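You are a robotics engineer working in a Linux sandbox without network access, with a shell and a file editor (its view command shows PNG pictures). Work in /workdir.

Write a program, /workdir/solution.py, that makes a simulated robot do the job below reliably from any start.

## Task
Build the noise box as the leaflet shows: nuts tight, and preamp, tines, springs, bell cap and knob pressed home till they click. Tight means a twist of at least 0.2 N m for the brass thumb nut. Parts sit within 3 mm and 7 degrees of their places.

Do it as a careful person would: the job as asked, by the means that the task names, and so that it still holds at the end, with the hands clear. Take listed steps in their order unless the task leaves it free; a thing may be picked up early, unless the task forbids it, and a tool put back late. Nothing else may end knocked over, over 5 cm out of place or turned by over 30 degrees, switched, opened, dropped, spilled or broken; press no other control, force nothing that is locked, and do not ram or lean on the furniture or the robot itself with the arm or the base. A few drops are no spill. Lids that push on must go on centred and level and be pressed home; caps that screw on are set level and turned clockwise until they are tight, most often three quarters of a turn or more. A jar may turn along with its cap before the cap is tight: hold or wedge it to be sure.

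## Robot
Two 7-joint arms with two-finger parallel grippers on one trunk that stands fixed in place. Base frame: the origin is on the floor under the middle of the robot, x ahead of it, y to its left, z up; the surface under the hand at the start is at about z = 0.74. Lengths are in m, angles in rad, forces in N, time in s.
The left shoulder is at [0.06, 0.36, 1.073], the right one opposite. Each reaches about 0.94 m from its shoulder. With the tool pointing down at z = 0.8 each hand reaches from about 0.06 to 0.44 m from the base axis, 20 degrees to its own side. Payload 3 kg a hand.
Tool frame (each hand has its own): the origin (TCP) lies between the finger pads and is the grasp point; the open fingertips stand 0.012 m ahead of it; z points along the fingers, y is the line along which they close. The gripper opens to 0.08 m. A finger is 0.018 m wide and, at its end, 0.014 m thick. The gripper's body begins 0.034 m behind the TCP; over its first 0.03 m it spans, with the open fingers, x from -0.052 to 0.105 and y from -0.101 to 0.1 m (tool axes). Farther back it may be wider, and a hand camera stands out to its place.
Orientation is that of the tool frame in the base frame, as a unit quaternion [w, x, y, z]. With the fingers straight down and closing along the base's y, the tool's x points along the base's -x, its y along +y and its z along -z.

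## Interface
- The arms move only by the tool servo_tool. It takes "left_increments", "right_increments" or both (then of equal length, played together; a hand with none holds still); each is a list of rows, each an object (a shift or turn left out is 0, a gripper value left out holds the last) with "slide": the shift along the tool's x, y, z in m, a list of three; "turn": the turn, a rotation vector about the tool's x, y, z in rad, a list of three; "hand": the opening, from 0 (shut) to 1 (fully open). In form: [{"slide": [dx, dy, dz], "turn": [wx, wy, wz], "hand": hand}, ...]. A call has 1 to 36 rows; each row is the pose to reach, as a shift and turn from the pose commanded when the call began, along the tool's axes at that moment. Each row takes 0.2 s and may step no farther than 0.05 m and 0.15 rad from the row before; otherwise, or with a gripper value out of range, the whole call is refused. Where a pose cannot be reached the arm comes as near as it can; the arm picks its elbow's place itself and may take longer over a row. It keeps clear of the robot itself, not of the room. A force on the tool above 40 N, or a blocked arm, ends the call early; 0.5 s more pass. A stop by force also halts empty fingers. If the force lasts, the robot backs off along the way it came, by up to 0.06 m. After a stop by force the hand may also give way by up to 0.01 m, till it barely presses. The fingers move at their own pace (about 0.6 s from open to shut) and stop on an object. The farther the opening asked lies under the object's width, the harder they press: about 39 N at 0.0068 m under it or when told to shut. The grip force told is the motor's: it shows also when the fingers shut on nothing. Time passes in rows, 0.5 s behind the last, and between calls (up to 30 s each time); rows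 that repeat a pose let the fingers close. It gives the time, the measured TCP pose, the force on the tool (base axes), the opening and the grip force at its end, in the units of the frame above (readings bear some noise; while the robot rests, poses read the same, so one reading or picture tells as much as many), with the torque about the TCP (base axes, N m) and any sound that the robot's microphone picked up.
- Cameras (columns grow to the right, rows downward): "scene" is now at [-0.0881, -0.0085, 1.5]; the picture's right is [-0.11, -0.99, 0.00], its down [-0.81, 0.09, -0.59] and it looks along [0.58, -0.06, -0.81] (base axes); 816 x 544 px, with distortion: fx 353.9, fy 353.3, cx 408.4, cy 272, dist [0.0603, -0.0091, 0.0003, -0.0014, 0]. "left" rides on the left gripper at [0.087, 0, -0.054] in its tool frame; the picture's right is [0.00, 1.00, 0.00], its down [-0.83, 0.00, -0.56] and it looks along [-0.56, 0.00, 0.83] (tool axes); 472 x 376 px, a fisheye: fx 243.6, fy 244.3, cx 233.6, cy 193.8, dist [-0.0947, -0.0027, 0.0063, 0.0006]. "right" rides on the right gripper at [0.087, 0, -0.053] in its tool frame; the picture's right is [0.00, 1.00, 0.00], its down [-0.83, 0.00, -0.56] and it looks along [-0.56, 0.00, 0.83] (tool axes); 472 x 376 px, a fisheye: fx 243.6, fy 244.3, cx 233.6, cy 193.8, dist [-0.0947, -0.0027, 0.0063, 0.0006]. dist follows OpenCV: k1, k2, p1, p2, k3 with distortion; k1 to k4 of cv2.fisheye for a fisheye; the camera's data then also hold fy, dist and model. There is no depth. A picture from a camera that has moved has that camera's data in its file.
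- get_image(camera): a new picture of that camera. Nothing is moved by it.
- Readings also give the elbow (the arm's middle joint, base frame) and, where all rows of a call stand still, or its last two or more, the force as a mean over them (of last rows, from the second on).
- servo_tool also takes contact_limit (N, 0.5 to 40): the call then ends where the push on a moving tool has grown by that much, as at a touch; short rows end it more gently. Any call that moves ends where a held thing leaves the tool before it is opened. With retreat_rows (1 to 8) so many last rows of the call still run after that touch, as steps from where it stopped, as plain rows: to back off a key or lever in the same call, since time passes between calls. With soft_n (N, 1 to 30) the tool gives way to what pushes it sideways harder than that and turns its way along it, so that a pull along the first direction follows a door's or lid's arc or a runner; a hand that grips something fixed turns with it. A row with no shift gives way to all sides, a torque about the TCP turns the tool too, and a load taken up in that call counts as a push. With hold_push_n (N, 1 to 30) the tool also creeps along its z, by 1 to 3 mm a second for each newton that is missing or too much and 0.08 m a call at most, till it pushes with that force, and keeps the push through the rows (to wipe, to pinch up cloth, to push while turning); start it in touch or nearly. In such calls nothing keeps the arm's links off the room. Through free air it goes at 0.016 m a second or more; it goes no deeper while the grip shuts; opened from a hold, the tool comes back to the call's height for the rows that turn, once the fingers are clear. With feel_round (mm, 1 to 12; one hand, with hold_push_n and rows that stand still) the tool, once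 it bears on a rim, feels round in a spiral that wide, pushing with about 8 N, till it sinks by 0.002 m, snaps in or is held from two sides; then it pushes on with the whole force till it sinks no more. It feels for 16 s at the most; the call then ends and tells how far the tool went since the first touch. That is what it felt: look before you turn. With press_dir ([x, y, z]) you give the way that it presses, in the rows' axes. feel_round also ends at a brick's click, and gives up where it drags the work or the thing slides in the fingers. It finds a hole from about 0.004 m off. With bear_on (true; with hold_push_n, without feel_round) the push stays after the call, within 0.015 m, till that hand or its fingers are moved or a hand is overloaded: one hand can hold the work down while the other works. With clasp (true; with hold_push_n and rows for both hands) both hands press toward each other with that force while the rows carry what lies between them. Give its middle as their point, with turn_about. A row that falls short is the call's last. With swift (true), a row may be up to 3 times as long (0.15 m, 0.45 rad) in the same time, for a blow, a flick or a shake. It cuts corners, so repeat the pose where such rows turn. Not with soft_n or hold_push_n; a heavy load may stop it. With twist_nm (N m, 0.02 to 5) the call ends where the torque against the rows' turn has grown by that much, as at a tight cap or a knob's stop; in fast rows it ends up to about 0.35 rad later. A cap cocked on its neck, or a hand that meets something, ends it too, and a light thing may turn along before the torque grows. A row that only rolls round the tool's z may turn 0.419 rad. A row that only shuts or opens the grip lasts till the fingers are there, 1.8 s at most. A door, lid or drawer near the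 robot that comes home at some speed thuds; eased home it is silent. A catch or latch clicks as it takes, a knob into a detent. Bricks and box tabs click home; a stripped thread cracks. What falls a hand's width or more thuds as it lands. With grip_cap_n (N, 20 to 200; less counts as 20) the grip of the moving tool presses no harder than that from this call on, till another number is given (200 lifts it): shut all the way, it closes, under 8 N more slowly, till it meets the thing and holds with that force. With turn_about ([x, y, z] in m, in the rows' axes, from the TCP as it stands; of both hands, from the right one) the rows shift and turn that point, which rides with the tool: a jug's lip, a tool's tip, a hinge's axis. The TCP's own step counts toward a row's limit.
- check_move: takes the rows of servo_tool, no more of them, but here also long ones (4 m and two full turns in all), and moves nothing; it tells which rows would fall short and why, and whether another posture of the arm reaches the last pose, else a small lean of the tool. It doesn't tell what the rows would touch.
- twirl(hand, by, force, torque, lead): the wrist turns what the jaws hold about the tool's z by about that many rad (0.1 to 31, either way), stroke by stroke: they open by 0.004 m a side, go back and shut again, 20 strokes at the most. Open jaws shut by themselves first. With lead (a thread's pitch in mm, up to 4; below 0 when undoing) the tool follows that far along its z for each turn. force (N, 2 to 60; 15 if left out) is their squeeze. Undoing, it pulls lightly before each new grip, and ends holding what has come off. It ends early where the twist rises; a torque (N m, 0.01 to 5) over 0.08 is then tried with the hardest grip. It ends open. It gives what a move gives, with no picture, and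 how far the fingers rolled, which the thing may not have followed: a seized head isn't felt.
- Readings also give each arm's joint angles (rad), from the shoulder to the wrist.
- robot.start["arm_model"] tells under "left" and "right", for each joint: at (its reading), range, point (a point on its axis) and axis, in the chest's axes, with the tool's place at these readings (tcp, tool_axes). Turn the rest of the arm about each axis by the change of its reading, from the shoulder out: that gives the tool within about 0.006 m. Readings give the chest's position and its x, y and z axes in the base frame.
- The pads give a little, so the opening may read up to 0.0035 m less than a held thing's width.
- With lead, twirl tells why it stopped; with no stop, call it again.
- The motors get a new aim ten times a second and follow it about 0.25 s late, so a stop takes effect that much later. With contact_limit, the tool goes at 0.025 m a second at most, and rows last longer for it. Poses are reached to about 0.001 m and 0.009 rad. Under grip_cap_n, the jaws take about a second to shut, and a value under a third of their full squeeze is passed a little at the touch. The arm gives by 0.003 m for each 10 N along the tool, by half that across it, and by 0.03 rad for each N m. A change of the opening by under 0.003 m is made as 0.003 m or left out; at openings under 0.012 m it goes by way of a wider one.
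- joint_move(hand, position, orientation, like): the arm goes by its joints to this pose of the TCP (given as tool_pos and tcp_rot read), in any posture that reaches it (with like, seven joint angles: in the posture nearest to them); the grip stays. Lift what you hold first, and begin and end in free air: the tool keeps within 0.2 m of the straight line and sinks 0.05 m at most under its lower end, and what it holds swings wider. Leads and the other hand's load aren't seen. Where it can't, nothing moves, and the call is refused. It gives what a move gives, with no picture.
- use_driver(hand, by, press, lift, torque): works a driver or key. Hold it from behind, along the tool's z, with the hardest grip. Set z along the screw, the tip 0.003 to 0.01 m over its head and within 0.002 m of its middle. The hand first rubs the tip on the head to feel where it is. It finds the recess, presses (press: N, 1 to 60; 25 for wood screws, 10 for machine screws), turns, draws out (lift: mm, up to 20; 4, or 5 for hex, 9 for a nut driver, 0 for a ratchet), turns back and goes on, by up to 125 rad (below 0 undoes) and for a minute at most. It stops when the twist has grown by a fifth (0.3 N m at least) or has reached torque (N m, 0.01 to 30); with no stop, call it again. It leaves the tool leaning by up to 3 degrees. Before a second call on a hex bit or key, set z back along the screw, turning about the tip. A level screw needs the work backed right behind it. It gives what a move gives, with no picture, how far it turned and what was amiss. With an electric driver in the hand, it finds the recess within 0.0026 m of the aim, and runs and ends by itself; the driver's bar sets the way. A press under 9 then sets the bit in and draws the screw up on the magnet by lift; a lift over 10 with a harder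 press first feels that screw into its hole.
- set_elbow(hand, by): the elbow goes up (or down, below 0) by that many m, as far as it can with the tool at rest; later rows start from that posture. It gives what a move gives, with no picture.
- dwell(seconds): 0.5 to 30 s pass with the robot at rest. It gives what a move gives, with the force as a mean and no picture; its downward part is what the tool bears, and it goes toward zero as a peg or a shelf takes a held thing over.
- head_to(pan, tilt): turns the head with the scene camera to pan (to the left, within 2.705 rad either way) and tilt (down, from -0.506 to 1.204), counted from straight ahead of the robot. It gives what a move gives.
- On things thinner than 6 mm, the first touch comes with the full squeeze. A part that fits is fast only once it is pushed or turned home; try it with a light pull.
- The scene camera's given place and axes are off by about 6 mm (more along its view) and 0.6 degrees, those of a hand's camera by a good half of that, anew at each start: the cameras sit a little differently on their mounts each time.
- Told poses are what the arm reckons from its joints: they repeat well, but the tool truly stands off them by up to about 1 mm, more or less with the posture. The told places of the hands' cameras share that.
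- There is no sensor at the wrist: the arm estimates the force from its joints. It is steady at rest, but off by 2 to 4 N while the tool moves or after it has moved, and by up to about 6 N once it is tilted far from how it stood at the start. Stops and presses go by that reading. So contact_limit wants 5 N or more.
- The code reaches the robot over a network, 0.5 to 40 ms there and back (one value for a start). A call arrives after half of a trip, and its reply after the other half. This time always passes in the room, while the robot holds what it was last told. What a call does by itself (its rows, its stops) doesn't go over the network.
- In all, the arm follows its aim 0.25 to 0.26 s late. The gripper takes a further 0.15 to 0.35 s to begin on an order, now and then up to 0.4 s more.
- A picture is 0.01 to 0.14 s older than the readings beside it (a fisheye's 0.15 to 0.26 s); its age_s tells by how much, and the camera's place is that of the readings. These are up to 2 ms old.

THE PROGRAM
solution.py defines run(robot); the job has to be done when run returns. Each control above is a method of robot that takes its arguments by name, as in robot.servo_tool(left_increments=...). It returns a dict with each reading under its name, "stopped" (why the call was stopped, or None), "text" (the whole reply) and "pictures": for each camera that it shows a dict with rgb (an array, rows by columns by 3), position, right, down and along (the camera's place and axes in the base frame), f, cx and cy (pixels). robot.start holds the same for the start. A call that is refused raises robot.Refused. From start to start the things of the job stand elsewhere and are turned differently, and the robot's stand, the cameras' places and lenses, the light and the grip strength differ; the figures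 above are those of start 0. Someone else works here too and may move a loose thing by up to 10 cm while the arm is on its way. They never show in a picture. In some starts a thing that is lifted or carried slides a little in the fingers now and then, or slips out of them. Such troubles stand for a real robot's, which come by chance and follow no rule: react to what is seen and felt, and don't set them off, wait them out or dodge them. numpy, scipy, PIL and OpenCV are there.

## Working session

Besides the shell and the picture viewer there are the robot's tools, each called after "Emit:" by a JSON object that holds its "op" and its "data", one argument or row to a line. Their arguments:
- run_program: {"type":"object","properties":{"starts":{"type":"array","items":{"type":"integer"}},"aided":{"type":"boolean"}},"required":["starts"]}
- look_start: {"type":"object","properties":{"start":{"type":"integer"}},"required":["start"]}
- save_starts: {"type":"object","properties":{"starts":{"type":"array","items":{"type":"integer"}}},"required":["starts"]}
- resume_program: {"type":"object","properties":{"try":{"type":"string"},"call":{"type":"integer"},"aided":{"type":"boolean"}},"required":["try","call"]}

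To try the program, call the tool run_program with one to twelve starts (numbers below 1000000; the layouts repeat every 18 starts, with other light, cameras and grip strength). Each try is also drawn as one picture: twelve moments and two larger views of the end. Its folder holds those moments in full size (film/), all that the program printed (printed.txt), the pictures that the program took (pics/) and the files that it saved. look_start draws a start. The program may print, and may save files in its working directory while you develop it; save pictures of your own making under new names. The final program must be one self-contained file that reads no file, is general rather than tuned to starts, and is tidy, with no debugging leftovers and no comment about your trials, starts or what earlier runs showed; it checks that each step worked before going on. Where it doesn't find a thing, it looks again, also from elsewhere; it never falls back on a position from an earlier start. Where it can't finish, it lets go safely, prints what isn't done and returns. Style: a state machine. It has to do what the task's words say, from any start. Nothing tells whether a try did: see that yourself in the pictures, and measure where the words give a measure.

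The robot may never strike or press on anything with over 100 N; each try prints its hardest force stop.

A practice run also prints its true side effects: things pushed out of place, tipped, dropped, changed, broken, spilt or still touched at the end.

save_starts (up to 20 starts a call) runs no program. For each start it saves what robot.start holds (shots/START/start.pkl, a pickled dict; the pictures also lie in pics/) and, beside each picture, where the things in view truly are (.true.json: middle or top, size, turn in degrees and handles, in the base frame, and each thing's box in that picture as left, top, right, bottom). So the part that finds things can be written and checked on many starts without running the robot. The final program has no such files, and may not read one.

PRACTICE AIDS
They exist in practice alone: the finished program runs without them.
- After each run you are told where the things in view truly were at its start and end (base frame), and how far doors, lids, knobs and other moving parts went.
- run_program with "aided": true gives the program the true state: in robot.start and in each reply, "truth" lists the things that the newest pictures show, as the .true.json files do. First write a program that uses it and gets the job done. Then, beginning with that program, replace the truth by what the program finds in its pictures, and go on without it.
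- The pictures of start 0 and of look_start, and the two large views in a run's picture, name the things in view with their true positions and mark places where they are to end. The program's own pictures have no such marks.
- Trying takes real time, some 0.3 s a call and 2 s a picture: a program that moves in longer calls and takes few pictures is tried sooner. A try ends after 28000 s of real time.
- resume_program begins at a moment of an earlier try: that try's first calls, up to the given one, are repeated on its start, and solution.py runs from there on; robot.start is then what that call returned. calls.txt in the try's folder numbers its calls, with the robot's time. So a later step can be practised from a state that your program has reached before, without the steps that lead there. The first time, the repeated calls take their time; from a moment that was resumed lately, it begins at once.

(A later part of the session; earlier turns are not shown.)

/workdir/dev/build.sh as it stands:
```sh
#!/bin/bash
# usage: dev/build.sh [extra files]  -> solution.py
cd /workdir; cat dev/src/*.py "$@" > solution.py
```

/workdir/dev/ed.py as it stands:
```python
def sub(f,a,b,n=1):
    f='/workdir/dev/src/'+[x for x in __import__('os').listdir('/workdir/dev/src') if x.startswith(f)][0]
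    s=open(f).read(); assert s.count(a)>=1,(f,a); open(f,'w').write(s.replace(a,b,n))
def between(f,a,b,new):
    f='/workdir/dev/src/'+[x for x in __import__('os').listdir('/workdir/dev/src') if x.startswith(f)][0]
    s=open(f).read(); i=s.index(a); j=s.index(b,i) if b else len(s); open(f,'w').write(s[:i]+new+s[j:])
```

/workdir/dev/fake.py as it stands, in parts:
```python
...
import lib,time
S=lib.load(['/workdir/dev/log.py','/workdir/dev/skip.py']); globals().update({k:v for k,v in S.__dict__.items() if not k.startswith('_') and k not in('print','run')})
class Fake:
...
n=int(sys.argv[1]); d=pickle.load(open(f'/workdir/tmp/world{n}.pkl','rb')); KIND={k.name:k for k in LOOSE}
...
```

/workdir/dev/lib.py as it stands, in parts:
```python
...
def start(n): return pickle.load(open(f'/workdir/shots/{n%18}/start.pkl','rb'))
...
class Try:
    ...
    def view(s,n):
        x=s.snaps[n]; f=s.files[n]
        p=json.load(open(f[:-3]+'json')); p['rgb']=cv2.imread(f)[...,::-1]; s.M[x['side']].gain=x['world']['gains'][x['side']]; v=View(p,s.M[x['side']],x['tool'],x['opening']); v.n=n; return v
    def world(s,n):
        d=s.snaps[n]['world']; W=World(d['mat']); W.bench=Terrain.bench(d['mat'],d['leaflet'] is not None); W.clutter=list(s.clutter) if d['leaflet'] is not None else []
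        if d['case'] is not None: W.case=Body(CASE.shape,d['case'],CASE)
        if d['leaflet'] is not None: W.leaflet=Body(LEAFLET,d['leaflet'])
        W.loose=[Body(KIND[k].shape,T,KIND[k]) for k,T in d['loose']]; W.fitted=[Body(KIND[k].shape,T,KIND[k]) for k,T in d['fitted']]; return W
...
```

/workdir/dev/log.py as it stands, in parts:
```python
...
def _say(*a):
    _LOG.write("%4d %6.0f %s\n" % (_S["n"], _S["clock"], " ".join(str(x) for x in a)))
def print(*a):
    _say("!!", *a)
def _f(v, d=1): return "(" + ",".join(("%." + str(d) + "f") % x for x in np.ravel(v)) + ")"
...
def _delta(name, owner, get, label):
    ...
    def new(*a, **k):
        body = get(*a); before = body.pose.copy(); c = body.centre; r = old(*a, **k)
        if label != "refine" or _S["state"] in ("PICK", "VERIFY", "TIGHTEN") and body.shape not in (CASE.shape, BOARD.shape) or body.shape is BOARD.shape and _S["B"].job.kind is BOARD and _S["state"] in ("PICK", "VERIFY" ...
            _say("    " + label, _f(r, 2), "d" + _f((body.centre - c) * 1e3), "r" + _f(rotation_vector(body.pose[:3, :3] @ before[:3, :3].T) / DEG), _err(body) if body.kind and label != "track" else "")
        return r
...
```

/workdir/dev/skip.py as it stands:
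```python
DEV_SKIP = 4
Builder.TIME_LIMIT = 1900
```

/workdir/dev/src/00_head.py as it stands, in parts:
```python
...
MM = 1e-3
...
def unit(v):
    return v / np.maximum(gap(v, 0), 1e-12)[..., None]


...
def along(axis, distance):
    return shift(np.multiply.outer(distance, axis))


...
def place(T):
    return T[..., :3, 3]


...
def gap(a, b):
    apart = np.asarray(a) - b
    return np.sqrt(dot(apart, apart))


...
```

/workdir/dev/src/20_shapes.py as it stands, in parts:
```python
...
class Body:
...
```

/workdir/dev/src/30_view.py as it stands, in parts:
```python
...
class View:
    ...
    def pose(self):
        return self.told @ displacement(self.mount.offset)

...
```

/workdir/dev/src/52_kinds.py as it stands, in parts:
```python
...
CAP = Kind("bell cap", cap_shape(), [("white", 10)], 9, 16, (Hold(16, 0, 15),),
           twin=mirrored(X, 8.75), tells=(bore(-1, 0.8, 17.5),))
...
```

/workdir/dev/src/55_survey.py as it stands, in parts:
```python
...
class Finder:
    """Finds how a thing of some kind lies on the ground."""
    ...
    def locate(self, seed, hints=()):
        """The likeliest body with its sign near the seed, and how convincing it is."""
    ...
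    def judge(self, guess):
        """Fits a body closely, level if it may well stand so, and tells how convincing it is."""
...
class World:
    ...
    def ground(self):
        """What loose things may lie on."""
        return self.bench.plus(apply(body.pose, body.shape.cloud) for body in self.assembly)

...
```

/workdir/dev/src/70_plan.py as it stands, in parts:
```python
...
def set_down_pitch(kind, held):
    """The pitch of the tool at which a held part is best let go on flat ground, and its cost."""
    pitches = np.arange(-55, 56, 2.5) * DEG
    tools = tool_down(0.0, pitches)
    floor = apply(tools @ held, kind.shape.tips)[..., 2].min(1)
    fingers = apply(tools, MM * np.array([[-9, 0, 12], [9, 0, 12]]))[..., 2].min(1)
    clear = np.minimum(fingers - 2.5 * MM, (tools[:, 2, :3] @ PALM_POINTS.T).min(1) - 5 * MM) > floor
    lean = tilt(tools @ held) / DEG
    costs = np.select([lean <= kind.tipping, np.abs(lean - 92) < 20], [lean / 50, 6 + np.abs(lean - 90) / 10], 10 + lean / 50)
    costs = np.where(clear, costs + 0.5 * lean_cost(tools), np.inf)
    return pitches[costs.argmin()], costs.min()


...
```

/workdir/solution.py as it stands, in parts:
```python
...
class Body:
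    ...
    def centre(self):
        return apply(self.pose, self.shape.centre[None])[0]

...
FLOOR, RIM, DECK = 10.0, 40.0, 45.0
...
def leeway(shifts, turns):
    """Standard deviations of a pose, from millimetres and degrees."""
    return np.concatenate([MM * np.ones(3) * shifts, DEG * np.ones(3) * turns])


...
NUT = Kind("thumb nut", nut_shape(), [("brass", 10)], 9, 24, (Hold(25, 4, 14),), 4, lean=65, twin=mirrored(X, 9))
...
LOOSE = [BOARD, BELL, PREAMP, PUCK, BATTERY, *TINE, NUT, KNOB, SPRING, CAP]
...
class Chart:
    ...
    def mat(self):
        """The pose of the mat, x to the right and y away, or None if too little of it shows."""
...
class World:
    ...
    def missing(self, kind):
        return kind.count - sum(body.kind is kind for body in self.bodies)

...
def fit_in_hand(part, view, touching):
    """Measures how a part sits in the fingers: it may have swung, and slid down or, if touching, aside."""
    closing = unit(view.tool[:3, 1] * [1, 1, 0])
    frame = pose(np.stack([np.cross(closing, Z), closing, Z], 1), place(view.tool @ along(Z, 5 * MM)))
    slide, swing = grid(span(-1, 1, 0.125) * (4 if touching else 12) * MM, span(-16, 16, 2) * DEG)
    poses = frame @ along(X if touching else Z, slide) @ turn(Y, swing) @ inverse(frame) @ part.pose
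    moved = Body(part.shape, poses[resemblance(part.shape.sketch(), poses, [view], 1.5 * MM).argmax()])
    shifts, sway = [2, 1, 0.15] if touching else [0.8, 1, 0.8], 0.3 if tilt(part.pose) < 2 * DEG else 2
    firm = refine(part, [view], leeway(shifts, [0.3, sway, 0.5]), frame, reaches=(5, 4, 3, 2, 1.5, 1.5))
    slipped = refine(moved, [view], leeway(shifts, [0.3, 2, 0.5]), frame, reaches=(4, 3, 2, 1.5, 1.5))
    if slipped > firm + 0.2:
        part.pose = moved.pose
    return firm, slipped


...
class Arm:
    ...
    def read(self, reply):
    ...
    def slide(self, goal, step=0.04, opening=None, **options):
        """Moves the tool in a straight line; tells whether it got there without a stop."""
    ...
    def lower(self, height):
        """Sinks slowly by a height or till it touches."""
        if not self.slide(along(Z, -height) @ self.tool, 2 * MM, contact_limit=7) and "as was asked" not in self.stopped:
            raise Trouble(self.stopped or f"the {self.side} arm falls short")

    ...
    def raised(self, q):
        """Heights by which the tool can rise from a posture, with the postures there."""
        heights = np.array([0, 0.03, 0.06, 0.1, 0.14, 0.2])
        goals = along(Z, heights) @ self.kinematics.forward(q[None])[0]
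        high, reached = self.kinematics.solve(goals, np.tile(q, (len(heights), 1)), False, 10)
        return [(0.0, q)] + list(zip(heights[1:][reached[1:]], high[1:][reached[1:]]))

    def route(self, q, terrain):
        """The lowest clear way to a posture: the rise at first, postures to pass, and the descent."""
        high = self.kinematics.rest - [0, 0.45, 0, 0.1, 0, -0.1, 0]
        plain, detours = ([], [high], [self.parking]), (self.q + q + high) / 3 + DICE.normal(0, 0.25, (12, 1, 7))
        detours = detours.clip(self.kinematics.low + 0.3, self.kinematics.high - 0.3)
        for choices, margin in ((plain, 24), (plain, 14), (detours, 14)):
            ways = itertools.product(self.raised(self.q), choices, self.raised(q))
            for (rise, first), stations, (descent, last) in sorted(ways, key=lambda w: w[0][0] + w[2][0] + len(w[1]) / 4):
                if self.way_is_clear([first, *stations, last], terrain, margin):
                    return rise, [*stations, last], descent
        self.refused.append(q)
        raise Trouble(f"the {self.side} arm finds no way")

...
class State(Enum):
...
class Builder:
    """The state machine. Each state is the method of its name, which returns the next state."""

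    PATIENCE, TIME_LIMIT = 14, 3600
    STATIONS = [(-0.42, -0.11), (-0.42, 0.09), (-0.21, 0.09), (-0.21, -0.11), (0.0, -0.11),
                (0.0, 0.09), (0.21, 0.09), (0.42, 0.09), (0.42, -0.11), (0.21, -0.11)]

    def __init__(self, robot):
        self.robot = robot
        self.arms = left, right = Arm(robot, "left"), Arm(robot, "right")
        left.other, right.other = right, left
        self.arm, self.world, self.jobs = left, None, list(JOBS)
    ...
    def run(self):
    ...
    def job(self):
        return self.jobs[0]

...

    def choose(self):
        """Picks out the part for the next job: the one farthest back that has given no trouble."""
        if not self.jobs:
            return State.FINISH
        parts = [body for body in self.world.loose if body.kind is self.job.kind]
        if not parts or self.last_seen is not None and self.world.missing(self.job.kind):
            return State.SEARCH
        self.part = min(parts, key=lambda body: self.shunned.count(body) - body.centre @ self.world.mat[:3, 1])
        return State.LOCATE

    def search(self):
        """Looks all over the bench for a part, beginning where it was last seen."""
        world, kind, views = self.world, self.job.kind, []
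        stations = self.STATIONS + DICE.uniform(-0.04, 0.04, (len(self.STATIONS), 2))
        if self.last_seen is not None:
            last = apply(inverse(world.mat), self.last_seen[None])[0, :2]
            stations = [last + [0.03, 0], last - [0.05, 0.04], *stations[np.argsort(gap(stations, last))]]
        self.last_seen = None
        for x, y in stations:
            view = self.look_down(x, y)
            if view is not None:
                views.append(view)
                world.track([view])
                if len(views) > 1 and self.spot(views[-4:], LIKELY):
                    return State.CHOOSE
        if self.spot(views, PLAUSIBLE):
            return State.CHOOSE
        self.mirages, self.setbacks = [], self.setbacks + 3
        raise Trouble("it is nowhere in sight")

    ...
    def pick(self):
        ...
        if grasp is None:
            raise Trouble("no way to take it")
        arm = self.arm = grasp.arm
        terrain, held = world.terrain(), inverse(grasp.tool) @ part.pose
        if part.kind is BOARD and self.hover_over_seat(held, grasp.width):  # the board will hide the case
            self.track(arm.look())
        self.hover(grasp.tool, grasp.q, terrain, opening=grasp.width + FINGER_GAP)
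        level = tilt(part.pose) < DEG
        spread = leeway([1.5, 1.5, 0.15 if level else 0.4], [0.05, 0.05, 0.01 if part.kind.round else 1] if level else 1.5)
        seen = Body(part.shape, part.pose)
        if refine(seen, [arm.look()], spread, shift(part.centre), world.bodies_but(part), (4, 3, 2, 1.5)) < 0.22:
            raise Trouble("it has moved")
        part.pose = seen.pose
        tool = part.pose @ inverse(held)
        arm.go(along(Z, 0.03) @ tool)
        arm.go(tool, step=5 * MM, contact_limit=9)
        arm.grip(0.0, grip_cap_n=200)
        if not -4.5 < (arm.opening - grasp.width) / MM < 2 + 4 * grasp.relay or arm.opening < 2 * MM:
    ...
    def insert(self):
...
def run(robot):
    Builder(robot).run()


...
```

View /workdir/tmp/a.png

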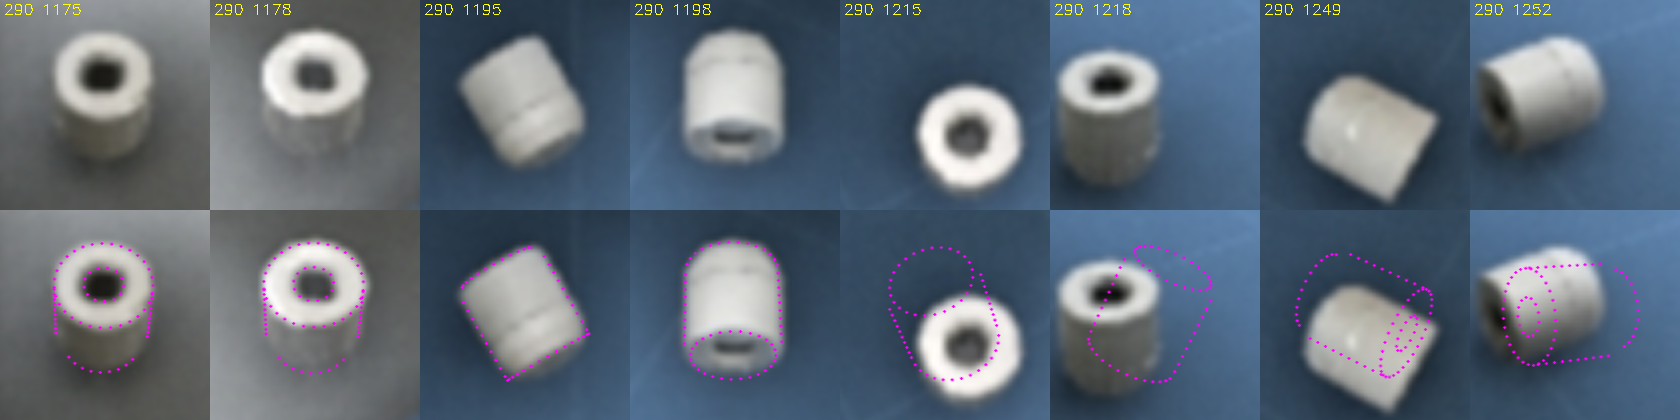

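```bash
cd /workdir; export OMP_NUM_THREADS=1 OPENBLAS_NUM_THREADS=1; cat dev/lib.py | head -60; cat > dev/t_cap.py <<'E'
from lib import *
t=Try('025_start290')
for a,b,c in ((1195,1198,1198),(1249,1252,1252)):
    x=t.snaps[a]; P=x['part']; k=CAP; W=t.world(a); V=[t.view(a),t.view(b)]
    cen=Body(k.shape,P).centre
    F=Finder(k,W.ground(),V,[q for q in W.bodies if gap(q.centre,cen)>.002])
    for rep in range(3):
        body,m=F.locate(place(P@along(Z,k.height*MM)),[P])
        print(a,'hint z',P[:3,2].round(2),'found z',body.pose[:3,2].round(2),round(m,2),[round(float(tell(body,V)),2) for tell,_ in k.tells],
          [round(F.judge(body.pose@T)[1],2) for T in (np.eye(4),k.twin)], [round(float(body.pose[:3,2]@unit(place(v.pose)-body.centre)),2) for v in V])
E
python dev/t_cap.py
```

```text
# loads the program's sources as a module for offline work
import sys,types,glob,pickle,os
def load(extra=()):
    m=types.ModuleType('sol'); sys.modules['sol']=m
    for f in sorted(glob.glob('/workdir/dev/src/*.py'))+list(extra):
        exec(compile(open(f).read(),f,'exec'),m.__dict__)
    return m
sol=load(); globals().update({k:v for k,v in sol.__dict__.items() if not k.startswith('__')})
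np.set_printoptions(precision=3,suppress=True,linewidth=170)
def logs(run): return pickle.load(open(f'/workdir/runs/{run}/log.pkl','rb'))
def start(n): return pickle.load(open(f'/workdir/shots/{n%18}/start.pkl','rb'))
def save(name,rgb): cv2.imwrite('/workdir/tmp/'+name,np.ascontiguousarray(np.clip(rgb,0,255).astype(np.uint8)[...,::-1]))
def tile(ims,c,name):
    ims=list(ims); h=max(i.shape[0] for i in ims); w=max(i.shape[1] for i in ims)
    ims=[np.pad(i,((0,h-i.shape[0]),(0,w-i.shape[1]),(0,0))) for i in ims]
    while len(ims)%c: ims.append(ims[0]*0)
    save(name,np.vstack([np.hstack(ims[k:k+c]) for k in range(0,len(ims),c)]))
def big(im,f): return cv2.resize(np.ascontiguousarray(im),None,fx=f,fy=f,interpolation=cv2.INTER_CUBIC)
RUNS={s:f'013_start{s}' for s in range(108,117)}; RUNS.update({s:f'014_start{s}' for s in [*range(117,126),131]})
def overlay(view,bodies,f=2,others=(),box=None):
    im=big(np.clip(view.image,0,255).astype(np.uint8),f).copy()
    for b in bodies:
        p,a,s=edge_samples(b,view,others)
        if len(p):
            for u,v in (view.project(apply(b.pose,p))+0.5)*f-0.5: cv2.circle(im,(int(round(u*16)),int(round(v*16))),14,(255,0,255),-1,cv2.LINE_AA,4)
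    if box is not None:
        c,r=box; u,v=(view.project(c[None])[0]*f).astype(int); im=np.pad(im,((r,r),(r,r),(0,0))); u=np.clip(u,0,im.shape[1]-2*r); v=np.clip(v,0,im.shape[0]-2*r); im=im[v:v+2*r,u:u+2*r]
    return im[::-1,::-1]
def views_of(L,mounts,tag=None,side=None):
    return [View(l['picture'],mounts[l['side']],l['tool'],l['opening']) for l in L if l['side']!='scene' and (tag is None or l['tag'] in tag) and (side is None or l['side']==side)]
def mounts_of(s):
    cal=pickle.load(open('/workdir/tmp/cal.pkl','rb')); M={k:Mount() for k in ('left','right')}
    for k in M: T=cal[s][0][k]; M[k].offset=np.r_[T[:3,3],rotation_vector(T[:3,:3])] if T.ndim==2 else T
    return M,cal[s][1][1]
def truth_of(L):
    d={}
    for l in L:
        for t in l.get('truth') or []: d[(t['name'],tuple(t['centre']))]=t
    return list(d.values())
def closeups(L,M):
    # (truth entry, views) for each close-up pair
    T=sorted(L[-1]['truth'] if L[-1]['tag']=='start' else truth_of(L),key=lambda t:t['centre'][1]); out=[]; i=0
    C=[l for l in L if l['tag'] not in ('survey','calib','leaflet','parked','start')]
    while i+1<len(C):
        a,b=C[i],C[i+1]
        if a['tag']==b['tag'] and abs(gap(place(a['tool']),place(b['tool']))-0.13)<0.015 and np.abs(a['tool'][:3,:3]-b['tool'][:3,:3]).max()<0.03:
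            V=views_of([a,b],M); ray=V[0].told[:3,2]; mid=(place(V[0].told)+place(V[1].told))/2
            t=min((t for t in T if t['name']==a['tag']),key=lambda t:-unit(np.array(t['centre'])-mid)@ray); out.append((t,V)); i+=2
        else: i+=1
    return out
KINDS={'teal microphone puck':'puck','block battery':'battery','soundboard':'board','copper bell':'bell','green preamp block':'preamp','brass thumb nut':'nut','coil spring':'spring','red tine':'red','yellow tine':'yellow','orange tine':'orange','green tine':'green'}
KIND={k.name:k for k in LOOSE}
def world_of(s):
    d=pickle.load(open(f'/workdir/tmp/world{s}.pkl','rb')); W=World(d['mat']); W.bench=Terrain.bench(d['mat'],True); W.case=Body(CASE.shape,d['case'],CASE); W.leaflet=Body(LEAFLET,d['leaflet'])
    W.clutter=d['clutter']; W.loose=[Body(KIND[n].shape,T,KIND[n]) for n,T in d['loose']]; M={k:Mount() for k in ('left','right')}
    for k in M: M[k].offset=d['mounts'][k]
    return W,M
import json
class Try:
    def __init__(s,name):
1195 hint z [ 0.47 -0.81 -0.34] found z [-0.49  0.87 -0.04] 2.22 [0.1] [np.float64(2.11), np.float64(2.19)] [-0.24, 0.45]
1195 hint z [ 0.47 -0.81 -0.34] found z [-0.49  0.87 -0.04] 2.23 [0.1] [np.float64(2.15), np.float64(2.21)] [-0.24, 0.46]
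1195 hint z [ 0.47 -0.81 -0.34] found z [-0.5   0.86  0.13] 2.22 [0.34] [np.float64(2.2), np.float64(2.22)] [-0.07, 0.6]
1249 hint z [ 0.    0.95 -0.3 ] found z [-0.01  1.    0.01] 2.08 [0.0] [np.float64(2.04), np.float64(2.02)] [-0.06, -0.38]
1249 hint z [ 0.    0.95 -0.3 ] found z [-0.01  1.    0.  ] 2.05 [0.0] [np.float64(2.03), np.float64(1.98)] [-0.07, -0.38]
1249 hint z [ 0.    0.95 -0.3 ] found z [-0.01  1.    0.  ] 2.04 [0.0] [np.float64(2.03), np.float64(1.96)] [-0.07, -0.38]
```

```bash
cd /workdir; export OMP_NUM_THREADS=1 OPENBLAS_NUM_THREADS=1; python - <<'E'
import sys; sys.path.insert(0,'dev')
from ed import *
sub('60','''        if not self.slide(along(Z, -height) @ self.tool, 2 * MM, contact_limit=7) and "as was asked" not in self.stopped:
''','''        arrived = self.slide(along(Z, -height) @ self.tool, 2 * MM, contact_limit=7)
        if not arrived and "as was asked" not in self.stopped:
''')
sub('60','''            ways = itertools.product(self.raised(self.q), choices, self.raised(q))
            for (rise, first), stations, (descent, last) in sorted(ways, key=lambda w: w[0][0] + w[2][0] + len(w[1]) / 4):
''','''            ways = sorted(itertools.product(self.raised(self.q), choices, self.raised(q)),
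                          key=lambda way: way[0][0] + len(way[1]) / 4 + way[2][0])
            for (rise, first), stations, (descent, last) in ways:
''')
sub('70','''    costs = np.select([lean <= kind.tipping, np.abs(lean - 92) < 20], [lean / 50, 6 + np.abs(lean - 90) / 10], 10 + lean / 50)
''','''    stands, lies = lean <= kind.tipping, np.abs(lean - 92) < 20
    costs = np.select([stands, lies], [lean / 50, 6 + np.abs(lean - 90) / 10], 10 + lean / 50)
''')
sub('80','''        spread = leeway([1.5, 1.5, 0.15 if level else 0.4], [0.05, 0.05, 0.01 if part.kind.round else 1] if level else 1.5)
''','''        turns = [0.05, 0.05, 0.01 if part.kind.round else 1] if level else 1.5
        spread = leeway([1.5, 1.5, 0.15 if level else 0.4], turns)
''')
sub('80','PATIENCE, TIME_LIMIT = 14, 3600','PATIENCE, TIME_LIMIT = 22, 3600')
sub('55','''        part.pose = moved.pose
    return firm, slipped
''','''        part.pose = moved.pose
''')
for f in ('42_search','50_terrain'):
    p=f'dev/src/{f}.py'; s=open(p).read(); open(p,'w').write('\n\n'+s.lstrip('\n'))
s=open('dev/log.py').read().replace('_say("    " + label, _f(r, 2),','_say("    " + label, _f(r or 0, 2),'); open('dev/log.py','w').write(s)
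E
dev/build.sh; python - <<'E'
import re
s=open('/workdir/solution.py').read()
print(len(s.splitlines()), max(map(len,s.splitlines())))
for m in re.finditer(r'\S\n(\n?|\n\n\n+)(def |class |@|# ---)',s):
    if not s[:m.start()+1].splitlines()[-1].startswith('@'): print('spacing', s[:m.end()].count('\n')+1)
print([ (i+1,l) for i,l in enumerate(s.splitlines()) if '#' in l and not l.startswith('# ---')])
E
python -m pyflakes solution.py 2>&1 | head; cat dev/fake.py | head -30; time python dev/fake.py 903 2>&1 | tail -3
```

```text
2151 119
spacing 31
spacing 118
spacing 472
spacing 616
spacing 890
spacing 1302
spacing 1699
[(477, 'PAINTS = {  # ranges of hue, saturation and value in a balanced picture'), (600, '    if paint == "odd":  # anything that stands out from its background'), (1816, '    # ---- finding things'), (1919, '    # ---- handling things'), (1929, '        if part.kind is BOARD and self.hover_over_seat(held, grasp.width):  # the board will hide the case'), (2010, '    # ---- fitting things'), (2120, '    # ---- getting out of trouble')]
python3.13: No module named pyflakes
# stand-in for the robot with perfect perception: catches coding errors before a real try
import os,sys; os.makedirs('/tmp/fake',exist_ok=True); os.chdir('/tmp/fake'); sys.path.insert(0,'/workdir/dev')
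from lib import *
import lib,time
S=lib.load(['/workdir/dev/log.py','/workdir/dev/skip.py']); globals().update({k:v for k,v in S.__dict__.items() if not k.startswith('_') and k not in('print','run')})
class Fake:
    class Refused(Exception): pass
    def __init__(s,n): s.start=start(n); s.state=dict(s.start); s.K={k:Kinematics(s.start,k) for k in ('left','right')}; s.turned=0
    def put(s,side,q,**kw):
        T=s.K[side].forward(np.array([q]))[0][0]; x,y,z,w=Rotation.from_matrix(T[:3,:3]).as_quat()
        s.state.update({side+'_tool_pos':list(T[:3,3]),side+'_tcp_rot':[w,x,y,z],side+'_joint angles':list(q),'stopped':None}); return dict(s.state,**kw)
    def joint_move(s,hand,position,orientation,like): return s.put(hand,like)
    def dwell(s,seconds): return dict(s.state)
    def twirl(s,hand,**kw): s.turned=0; return dict(s.state,stopped='the twist at the wrist rose to the torque asked for')
    def get_image(s,camera): return dict(pictures={camera:s.start['pictures'][camera]})
    def servo_tool(s,**kw):
        side='left' if 'left_increments' in kw else 'right'; rows=kw[side+'_increments']; r=rows[-1]; q=np.array([s.state[side+'_joint angles']]); B=S._S['B']
        assert 1<=len(rows)<=36; P=np.array([[0]*6]+[[*x.get('slide',[0,0,0]),*x.get('turn',[0,0,0])] for x in rows]); D=np.diff(P,axis=0)
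        assert gap(D[:,:3],0).max()<=.05 and (gap(D[:,3:],0).max()<=.15 or (np.abs(D[:,:5]).max()==0 and np.abs(D[:,5]).max()<=.419)),D
        r=dict(r,hand=rows[0]['hand']) if 'hand' in rows[0] else r
        if 'hand' in r: s.state[side+'_opening']=r['hand']*0.08 or (0.024 if S._S['state']=='TIGHTEN' else S._S['w']-.001)
        if 'turn' in r and 'slide' not in r:
            q[0,6]+=r['turn'][2]*s.K[side].roll_sense; assert s.K[side].low[6]<q[0,6]<s.K[side].high[6]; s.turned+=max(r['turn'][2],0); return s.put(side,q[0],stopped='the torque grew' if S._S['B'].turned>37 and 'twist_nm' in kw else None)
        T=s.K[side].forward(q)[0]@pose(rotation(r.get('turn',[0,0,0])),r.get('slide',[0,0,0])); q,ok=s.K[side].solve(T,q,False)
        if not ok[0]: S._say('UNREACHABLE')
        return s.put(side,q[0],heard='snap' if 'hold_push_n' in kw else None)
n=int(sys.argv[1]); d=pickle.load(open(f'/workdir/tmp/world{n}.pkl','rb')); KIND={k.name:k for k in LOOSE}
Builder.find_mat=lambda B:d['mat']
World.find_box=lambda W,v:W.move_box(d['case'])
def explore(W,v): W.bench=Terrain.bench(d['mat'],True); W.leaflet=Body(LEAFLET,d['leaflet']); W.clutter=d['clutter']; W.loose=[Body(KIND[k].shape,T,KIND[k]) for k,T in d['loose']]
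left 16 skipped None troubles 4ver cpu 117 mem 199
real	1m57.346s
user	1m56.819s
sys	0m0.484s
```

```bash
cd /workdir; sed -n 30,60p dev/fake.py; tail -40 /tmp/fake/log.txt
```

```text
def explore(W,v): W.bench=Terrain.bench(d['mat'],True); W.leaflet=Body(LEAFLET,d['leaflet']); W.clutter=d['clutter']; W.loose=[Body(KIND[k].shape,T,KIND[k]) for k,T in d['loose']]
World.explore=explore; S.calibrate=lambda *a:1.0; S.refine=lambda *a,**k:1.0; S.fit_in_hand=lambda *a:None; World.review=lambda *a:None; World.find=lambda *a:None
Finder.locate=lambda F,seed,hints=():(Body(F.shape,hints[0],F.kind),2.0)
S._wrap(S.__dict__,'plan_grasp',lambda g,*a:S._S.update(w=g and g.width))
S.run(Fake(n))
 587      0     grasp right c7.3 w25 lean 0/0 at(0,0,18) RELAY
 595      0   SET_DOWN
 599      0   LOCATE
 617      0   PICK
 617      0     grasp right c7.2 w25 lean 0/0 at(0,0,18) RELAY
 625      0   SET_DOWN
 629      0   LOCATE
 647      0   PICK
 647      0     grasp right c7.2 w25 lean 0/0 at(-0,0,18) RELAY
 655      0   SET_DOWN
 659      0   LOCATE
 677      0   PICK
 677      0     grasp right c7.2 w25 lean 0/0 at(0,0,18) RELAY
 685      0   SET_DOWN
 689      0   LOCATE
 707      0   PICK
 707      0     grasp right c7.2 w25 lean 0/0 at(-0,-0,18) RELAY
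 715      0   SET_DOWN
 719      0   LOCATE
 737      0   PICK
 737      0     grasp right c7.3 w25 lean 0/0 at(-0,0,18) RELAY
 745      0   SET_DOWN
 749      0   LOCATE
 767      0   PICK
 767      0     grasp right c7.3 w25 lean 0/0 at(-0,0,18) RELAY
 775      0   SET_DOWN
 779      0   LOCATE
 797      0   PICK
 797      0     grasp right c7.3 w25 lean 0/0 at(-0,-0,18) RELAY
 805      0   SET_DOWN
 809      0   LOCATE
 827      0   PICK
 827      0     grasp right c7.3 w25 lean 0/0 at(-0,0,18) RELAY
 835      0   SET_DOWN
 839      0   LOCATE
 857      0   PICK
 857      0     grasp right c7.3 w25 lean 0/0 at(0,0,18) RELAY
 865      0   FINISH
 865      0   SET_DOWN
 870      0 !! Not done: thumb nut, thumb nut, thumb nut, thumb nut, spring, spring, spring, red tine, orange tine, yellow tine, green tine, blue tine, purple tine, bell, knob, bell cap
```

```bash
cd /workdir; grep -n "== 4" -A60 /tmp/fake/log.txt | cut -c1-170 | head -90
```

```text
69: 192      0 == 4 thumb nut
70- 192      0   LOCATE
71- 199      0   PICK
72- 199      0     grasp right c0.4 w25 lean 0/0 at(0,0,16) 
73- 207      0   CARRY
74- 210      0   ALIGN
75- 212      0     track (1.00) d(-0.0,0.0,0.0) r(-0.0,-0.0,0.0) 
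76- 212      0   INSERT
77- 215      0     lower 0.017  left -3.0 off(-0.0,-0.0) 
78- 217      0   VERIFY
79- 219      0     track (1.00) d(-0.0,0.0,0.0) r(-0.0,-0.0,0.0) 
80- 225      0     track (1.00) d(-0.0,0.0,0.0) r(-0.0,-0.0,0.0) 
81- 231      0 !! thumb nut, verify: it does not sit in its place
82- 231      0   RECOVER
83: 232      0 == 4 thumb nut
84- 232      0   LOCATE
85- 238      0   PICK
86- 238      0     grasp right c3.3 w25 lean 11/40 at(1,3,20) RELAY
87- 246      0   SET_DOWN
88- 251      0   LOCATE
89- 257      0   PICK
90- 257      0     grasp right c7.3 w25 lean 3/10 at(0,-0,18) RELAY
91- 265      0   SET_DOWN
92- 269      0   LOCATE
93- 287      0   PICK
94- 287      0     grasp right c7.2 w25 lean 0/0 at(0,0,18) RELAY
95- 295      0   SET_DOWN
96- 299      0   LOCATE
97- 317      0   PICK
98- 317      0     grasp right c7.3 w25 lean 0/0 at(0,0,18) RELAY
99- 325      0   SET_DOWN
100- 329      0   LOCATE
101- 347      0   PICK
102- 347      0     grasp right c7.3 w25 lean 0/0 at(-0,0,18) RELAY
103- 355      0   SET_DOWN
104- 359      0   LOCATE
105- 377      0   PICK
106- 377      0     grasp right c7.3 w25 lean 0/0 at(-0,0,18) RELAY
107- 385      0   SET_DOWN
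108- 389      0   LOCATE
109- 407      0   PICK
110- 407      0     grasp right c7.3 w25 lean 0/0 at(0,0,18) RELAY
111- 415      0   SET_DOWN
112- 419      0   LOCATE
113- 437      0   PICK
114- 437      0     grasp right c7.2 w25 lean 0/0 at(0,0,18) RELAY
115- 445      0   SET_DOWN
116- 449      0   LOCATE
117- 467      0   PICK
118- 467      0     grasp right c7.2 w25 lean 0/0 at(0,0,18) RELAY
119- 475      0   SET_DOWN
120- 479      0   LOCATE
121- 497      0   PICK
122- 497      0     grasp right c7.2 w25 lean 0/0 at(0,0,18) RELAY
123- 505      0   SET_DOWN
124- 509      0   LOCATE
125- 527      0   PICK
126- 527      0     grasp right c7.3 w25 lean 0/0 at(0,0,18) RELAY
127- 535      0   SET_DOWN
128- 539      0   LOCATE
129- 557      0   PICK
130- 557      0     grasp right c7.2 w25 lean 0/0 at(0,0,18) RELAY
131- 565      0   SET_DOWN
132- 569      0   LOCATE
133- 587      0   PICK
134- 587      0     grasp right c7.3 w25 lean 0/0 at(0,0,18) RELAY
135- 595      0   SET_DOWN
136- 599      0   LOCATE
137- 617      0   PICK
138- 617      0     grasp right c7.2 w25 lean 0/0 at(0,0,18) RELAY
139- 625      0   SET_DOWN
140- 629      0   LOCATE
141- 647      0   PICK
142- 647      0     grasp right c7.2 w25 lean 0/0 at(-0,0,18) RELAY
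143- 655      0   SET_DOWN
```

```bash
cd /workdir; export OMP_NUM_THREADS=1 OPENBLAS_NUM_THREADS=1; python - <<'E'
import sys; sys.path.insert(0,'dev')
from ed import *
between('80','    def choose(self):','    def search(self):','''    def choose(self):
        if not self.jobs:
            return State.FINISH
        parts = [body for body in self.world.loose if body.kind is self.job.kind]
        if not parts or self.last_seen is not None and self.world.missing(self.job.kind):
            return State.SEARCH
        self.part = max(parts, key=self.priority)
        return State.LOCATE

    def priority(self, part):
        """First comes a part that blocks the seat, then the one farthest back; trouble counts against it."""
        blocks = gap(part.centre[:2], place(self.seat)[:2]) < 0.06 and part.centre[2] > self.world.mat[2, 3] + RIM * MM
        return 2.5 * blocks + part.centre @ self.world.mat[:3, 1] - self.shunned.count(part)

''')
s=open('dev/fake.py').read()
s=s.replace("S.run(Fake(n))","""FAIL=[-1,-1]
for k in LOOSE: k.tells=tuple(((lambda *a:FAIL.pop() if FAIL else 1) if k is NUT else (lambda *a:1),c) for _,c in k.tells)
S.run(Fake(n))""")
open('dev/fake.py','w').write(s)
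E
dev/build.sh; awk 'length>120' solution.py; time python dev/fake.py 903 2>&1 | tail -3;  grep -n "== 4" -A30 /tmp/fake/log.txt | cut -c1-170 | head -50
```

```text
left 0 skipped None troubles 4ver cpu 63 mem 199
69: 192      0 == 4 thumb nut
70- 192      0   LOCATE
71- 199      0   PICK
72- 199      0     grasp right c0.4 w25 lean 0/0 at(0,0,16) 
73- 207      0   CARRY
74- 210      0   ALIGN
75- 212      0     track (1.00) d(-0.0,0.0,0.0) r(-0.0,-0.0,0.0) 
76- 212      0   INSERT
77- 215      0     lower 0.017  left -3.0 off(-0.0,-0.0) 
78- 217      0   VERIFY
79- 219      0     track (1.00) d(-0.0,0.0,0.0) r(-0.0,-0.0,0.0) 
80- 225      0     track (1.00) d(-0.0,0.0,0.0) r(-0.0,-0.0,0.0) 
81- 231      0 !! thumb nut, verify: it does not sit in its place
82- 231      0   RECOVER
83: 232      0 == 4 thumb nut
84- 232      0   LOCATE
85- 238      0   PICK
86- 238      0     grasp right c0.3 w25 lean 0/0 at(0,0,14) 
87- 246      0   CARRY
88- 249      0   ALIGN
89- 251      0     track (1.00) d(-0.0,0.0,0.0) r(-0.0,-0.0,0.0) 
90- 251      0   INSERT
91- 254      0     lower 0.017  left -3.0 off(-0.0,-0.0) 
92- 256      0   VERIFY
93- 258      0     track (1.00) d(-0.0,0.0,0.0) r(-0.0,-0.0,0.0) 
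94- 258      0     nuts []
95- 258      0   TIGHTEN
96- 258      0     sweep right 4.9
97- 262      0     track (1.00) d(-0.0,0.0,0.0) r(-0.0,-0.0,0.0) 
98- 282      0      . servo_tool right {'twist_nm': 0.25} z0.8100 F(0,0,0) o24.0 the torque grew  
99- 284      0      . servo_tool right {'twist_nm': 0.25} z0.8100 F(0,0,0) o24.0 the torque grew  
100- 290      0     track (1.00) d(-0.0,0.0,0.0) r(-0.0,-0.0,0.0) 
101- 290      0     nuts []
102- 290      0 == 5 thumb nut
103- 290      0   LOCATE
104- 297      0   PICK
105- 297      0     grasp right c1.7 w25 lean 24/20 at(2,3,20) 
106- 307      0   CARRY
107- 310      0   ALIGN
108- 312      0     track (1.00) d(-0.0,0.0,0.0) r(-0.0,0.0,0.0) 
109- 312      0   INSERT
110- 315      0     lower 0.017  left -3.0 off(0.0,0.0) 
111- 317      0   VERIFY
112- 319      0     track (1.00) d(-0.0,0.0,0.0) r(-0.0,0.0,0.0) 
113- 319      0     nuts []
real	1m2.803s
user	1m2.553s
sys	0m0.209s
```

```bash
cd /workdir; cp solution.py tmp/final_v1.py; tail -5 solution.py; grep -c "_LOG\|DEV_" solution.py
```

```text
        return State.DONE


def run(robot):
    Builder(robot).run()
0
```

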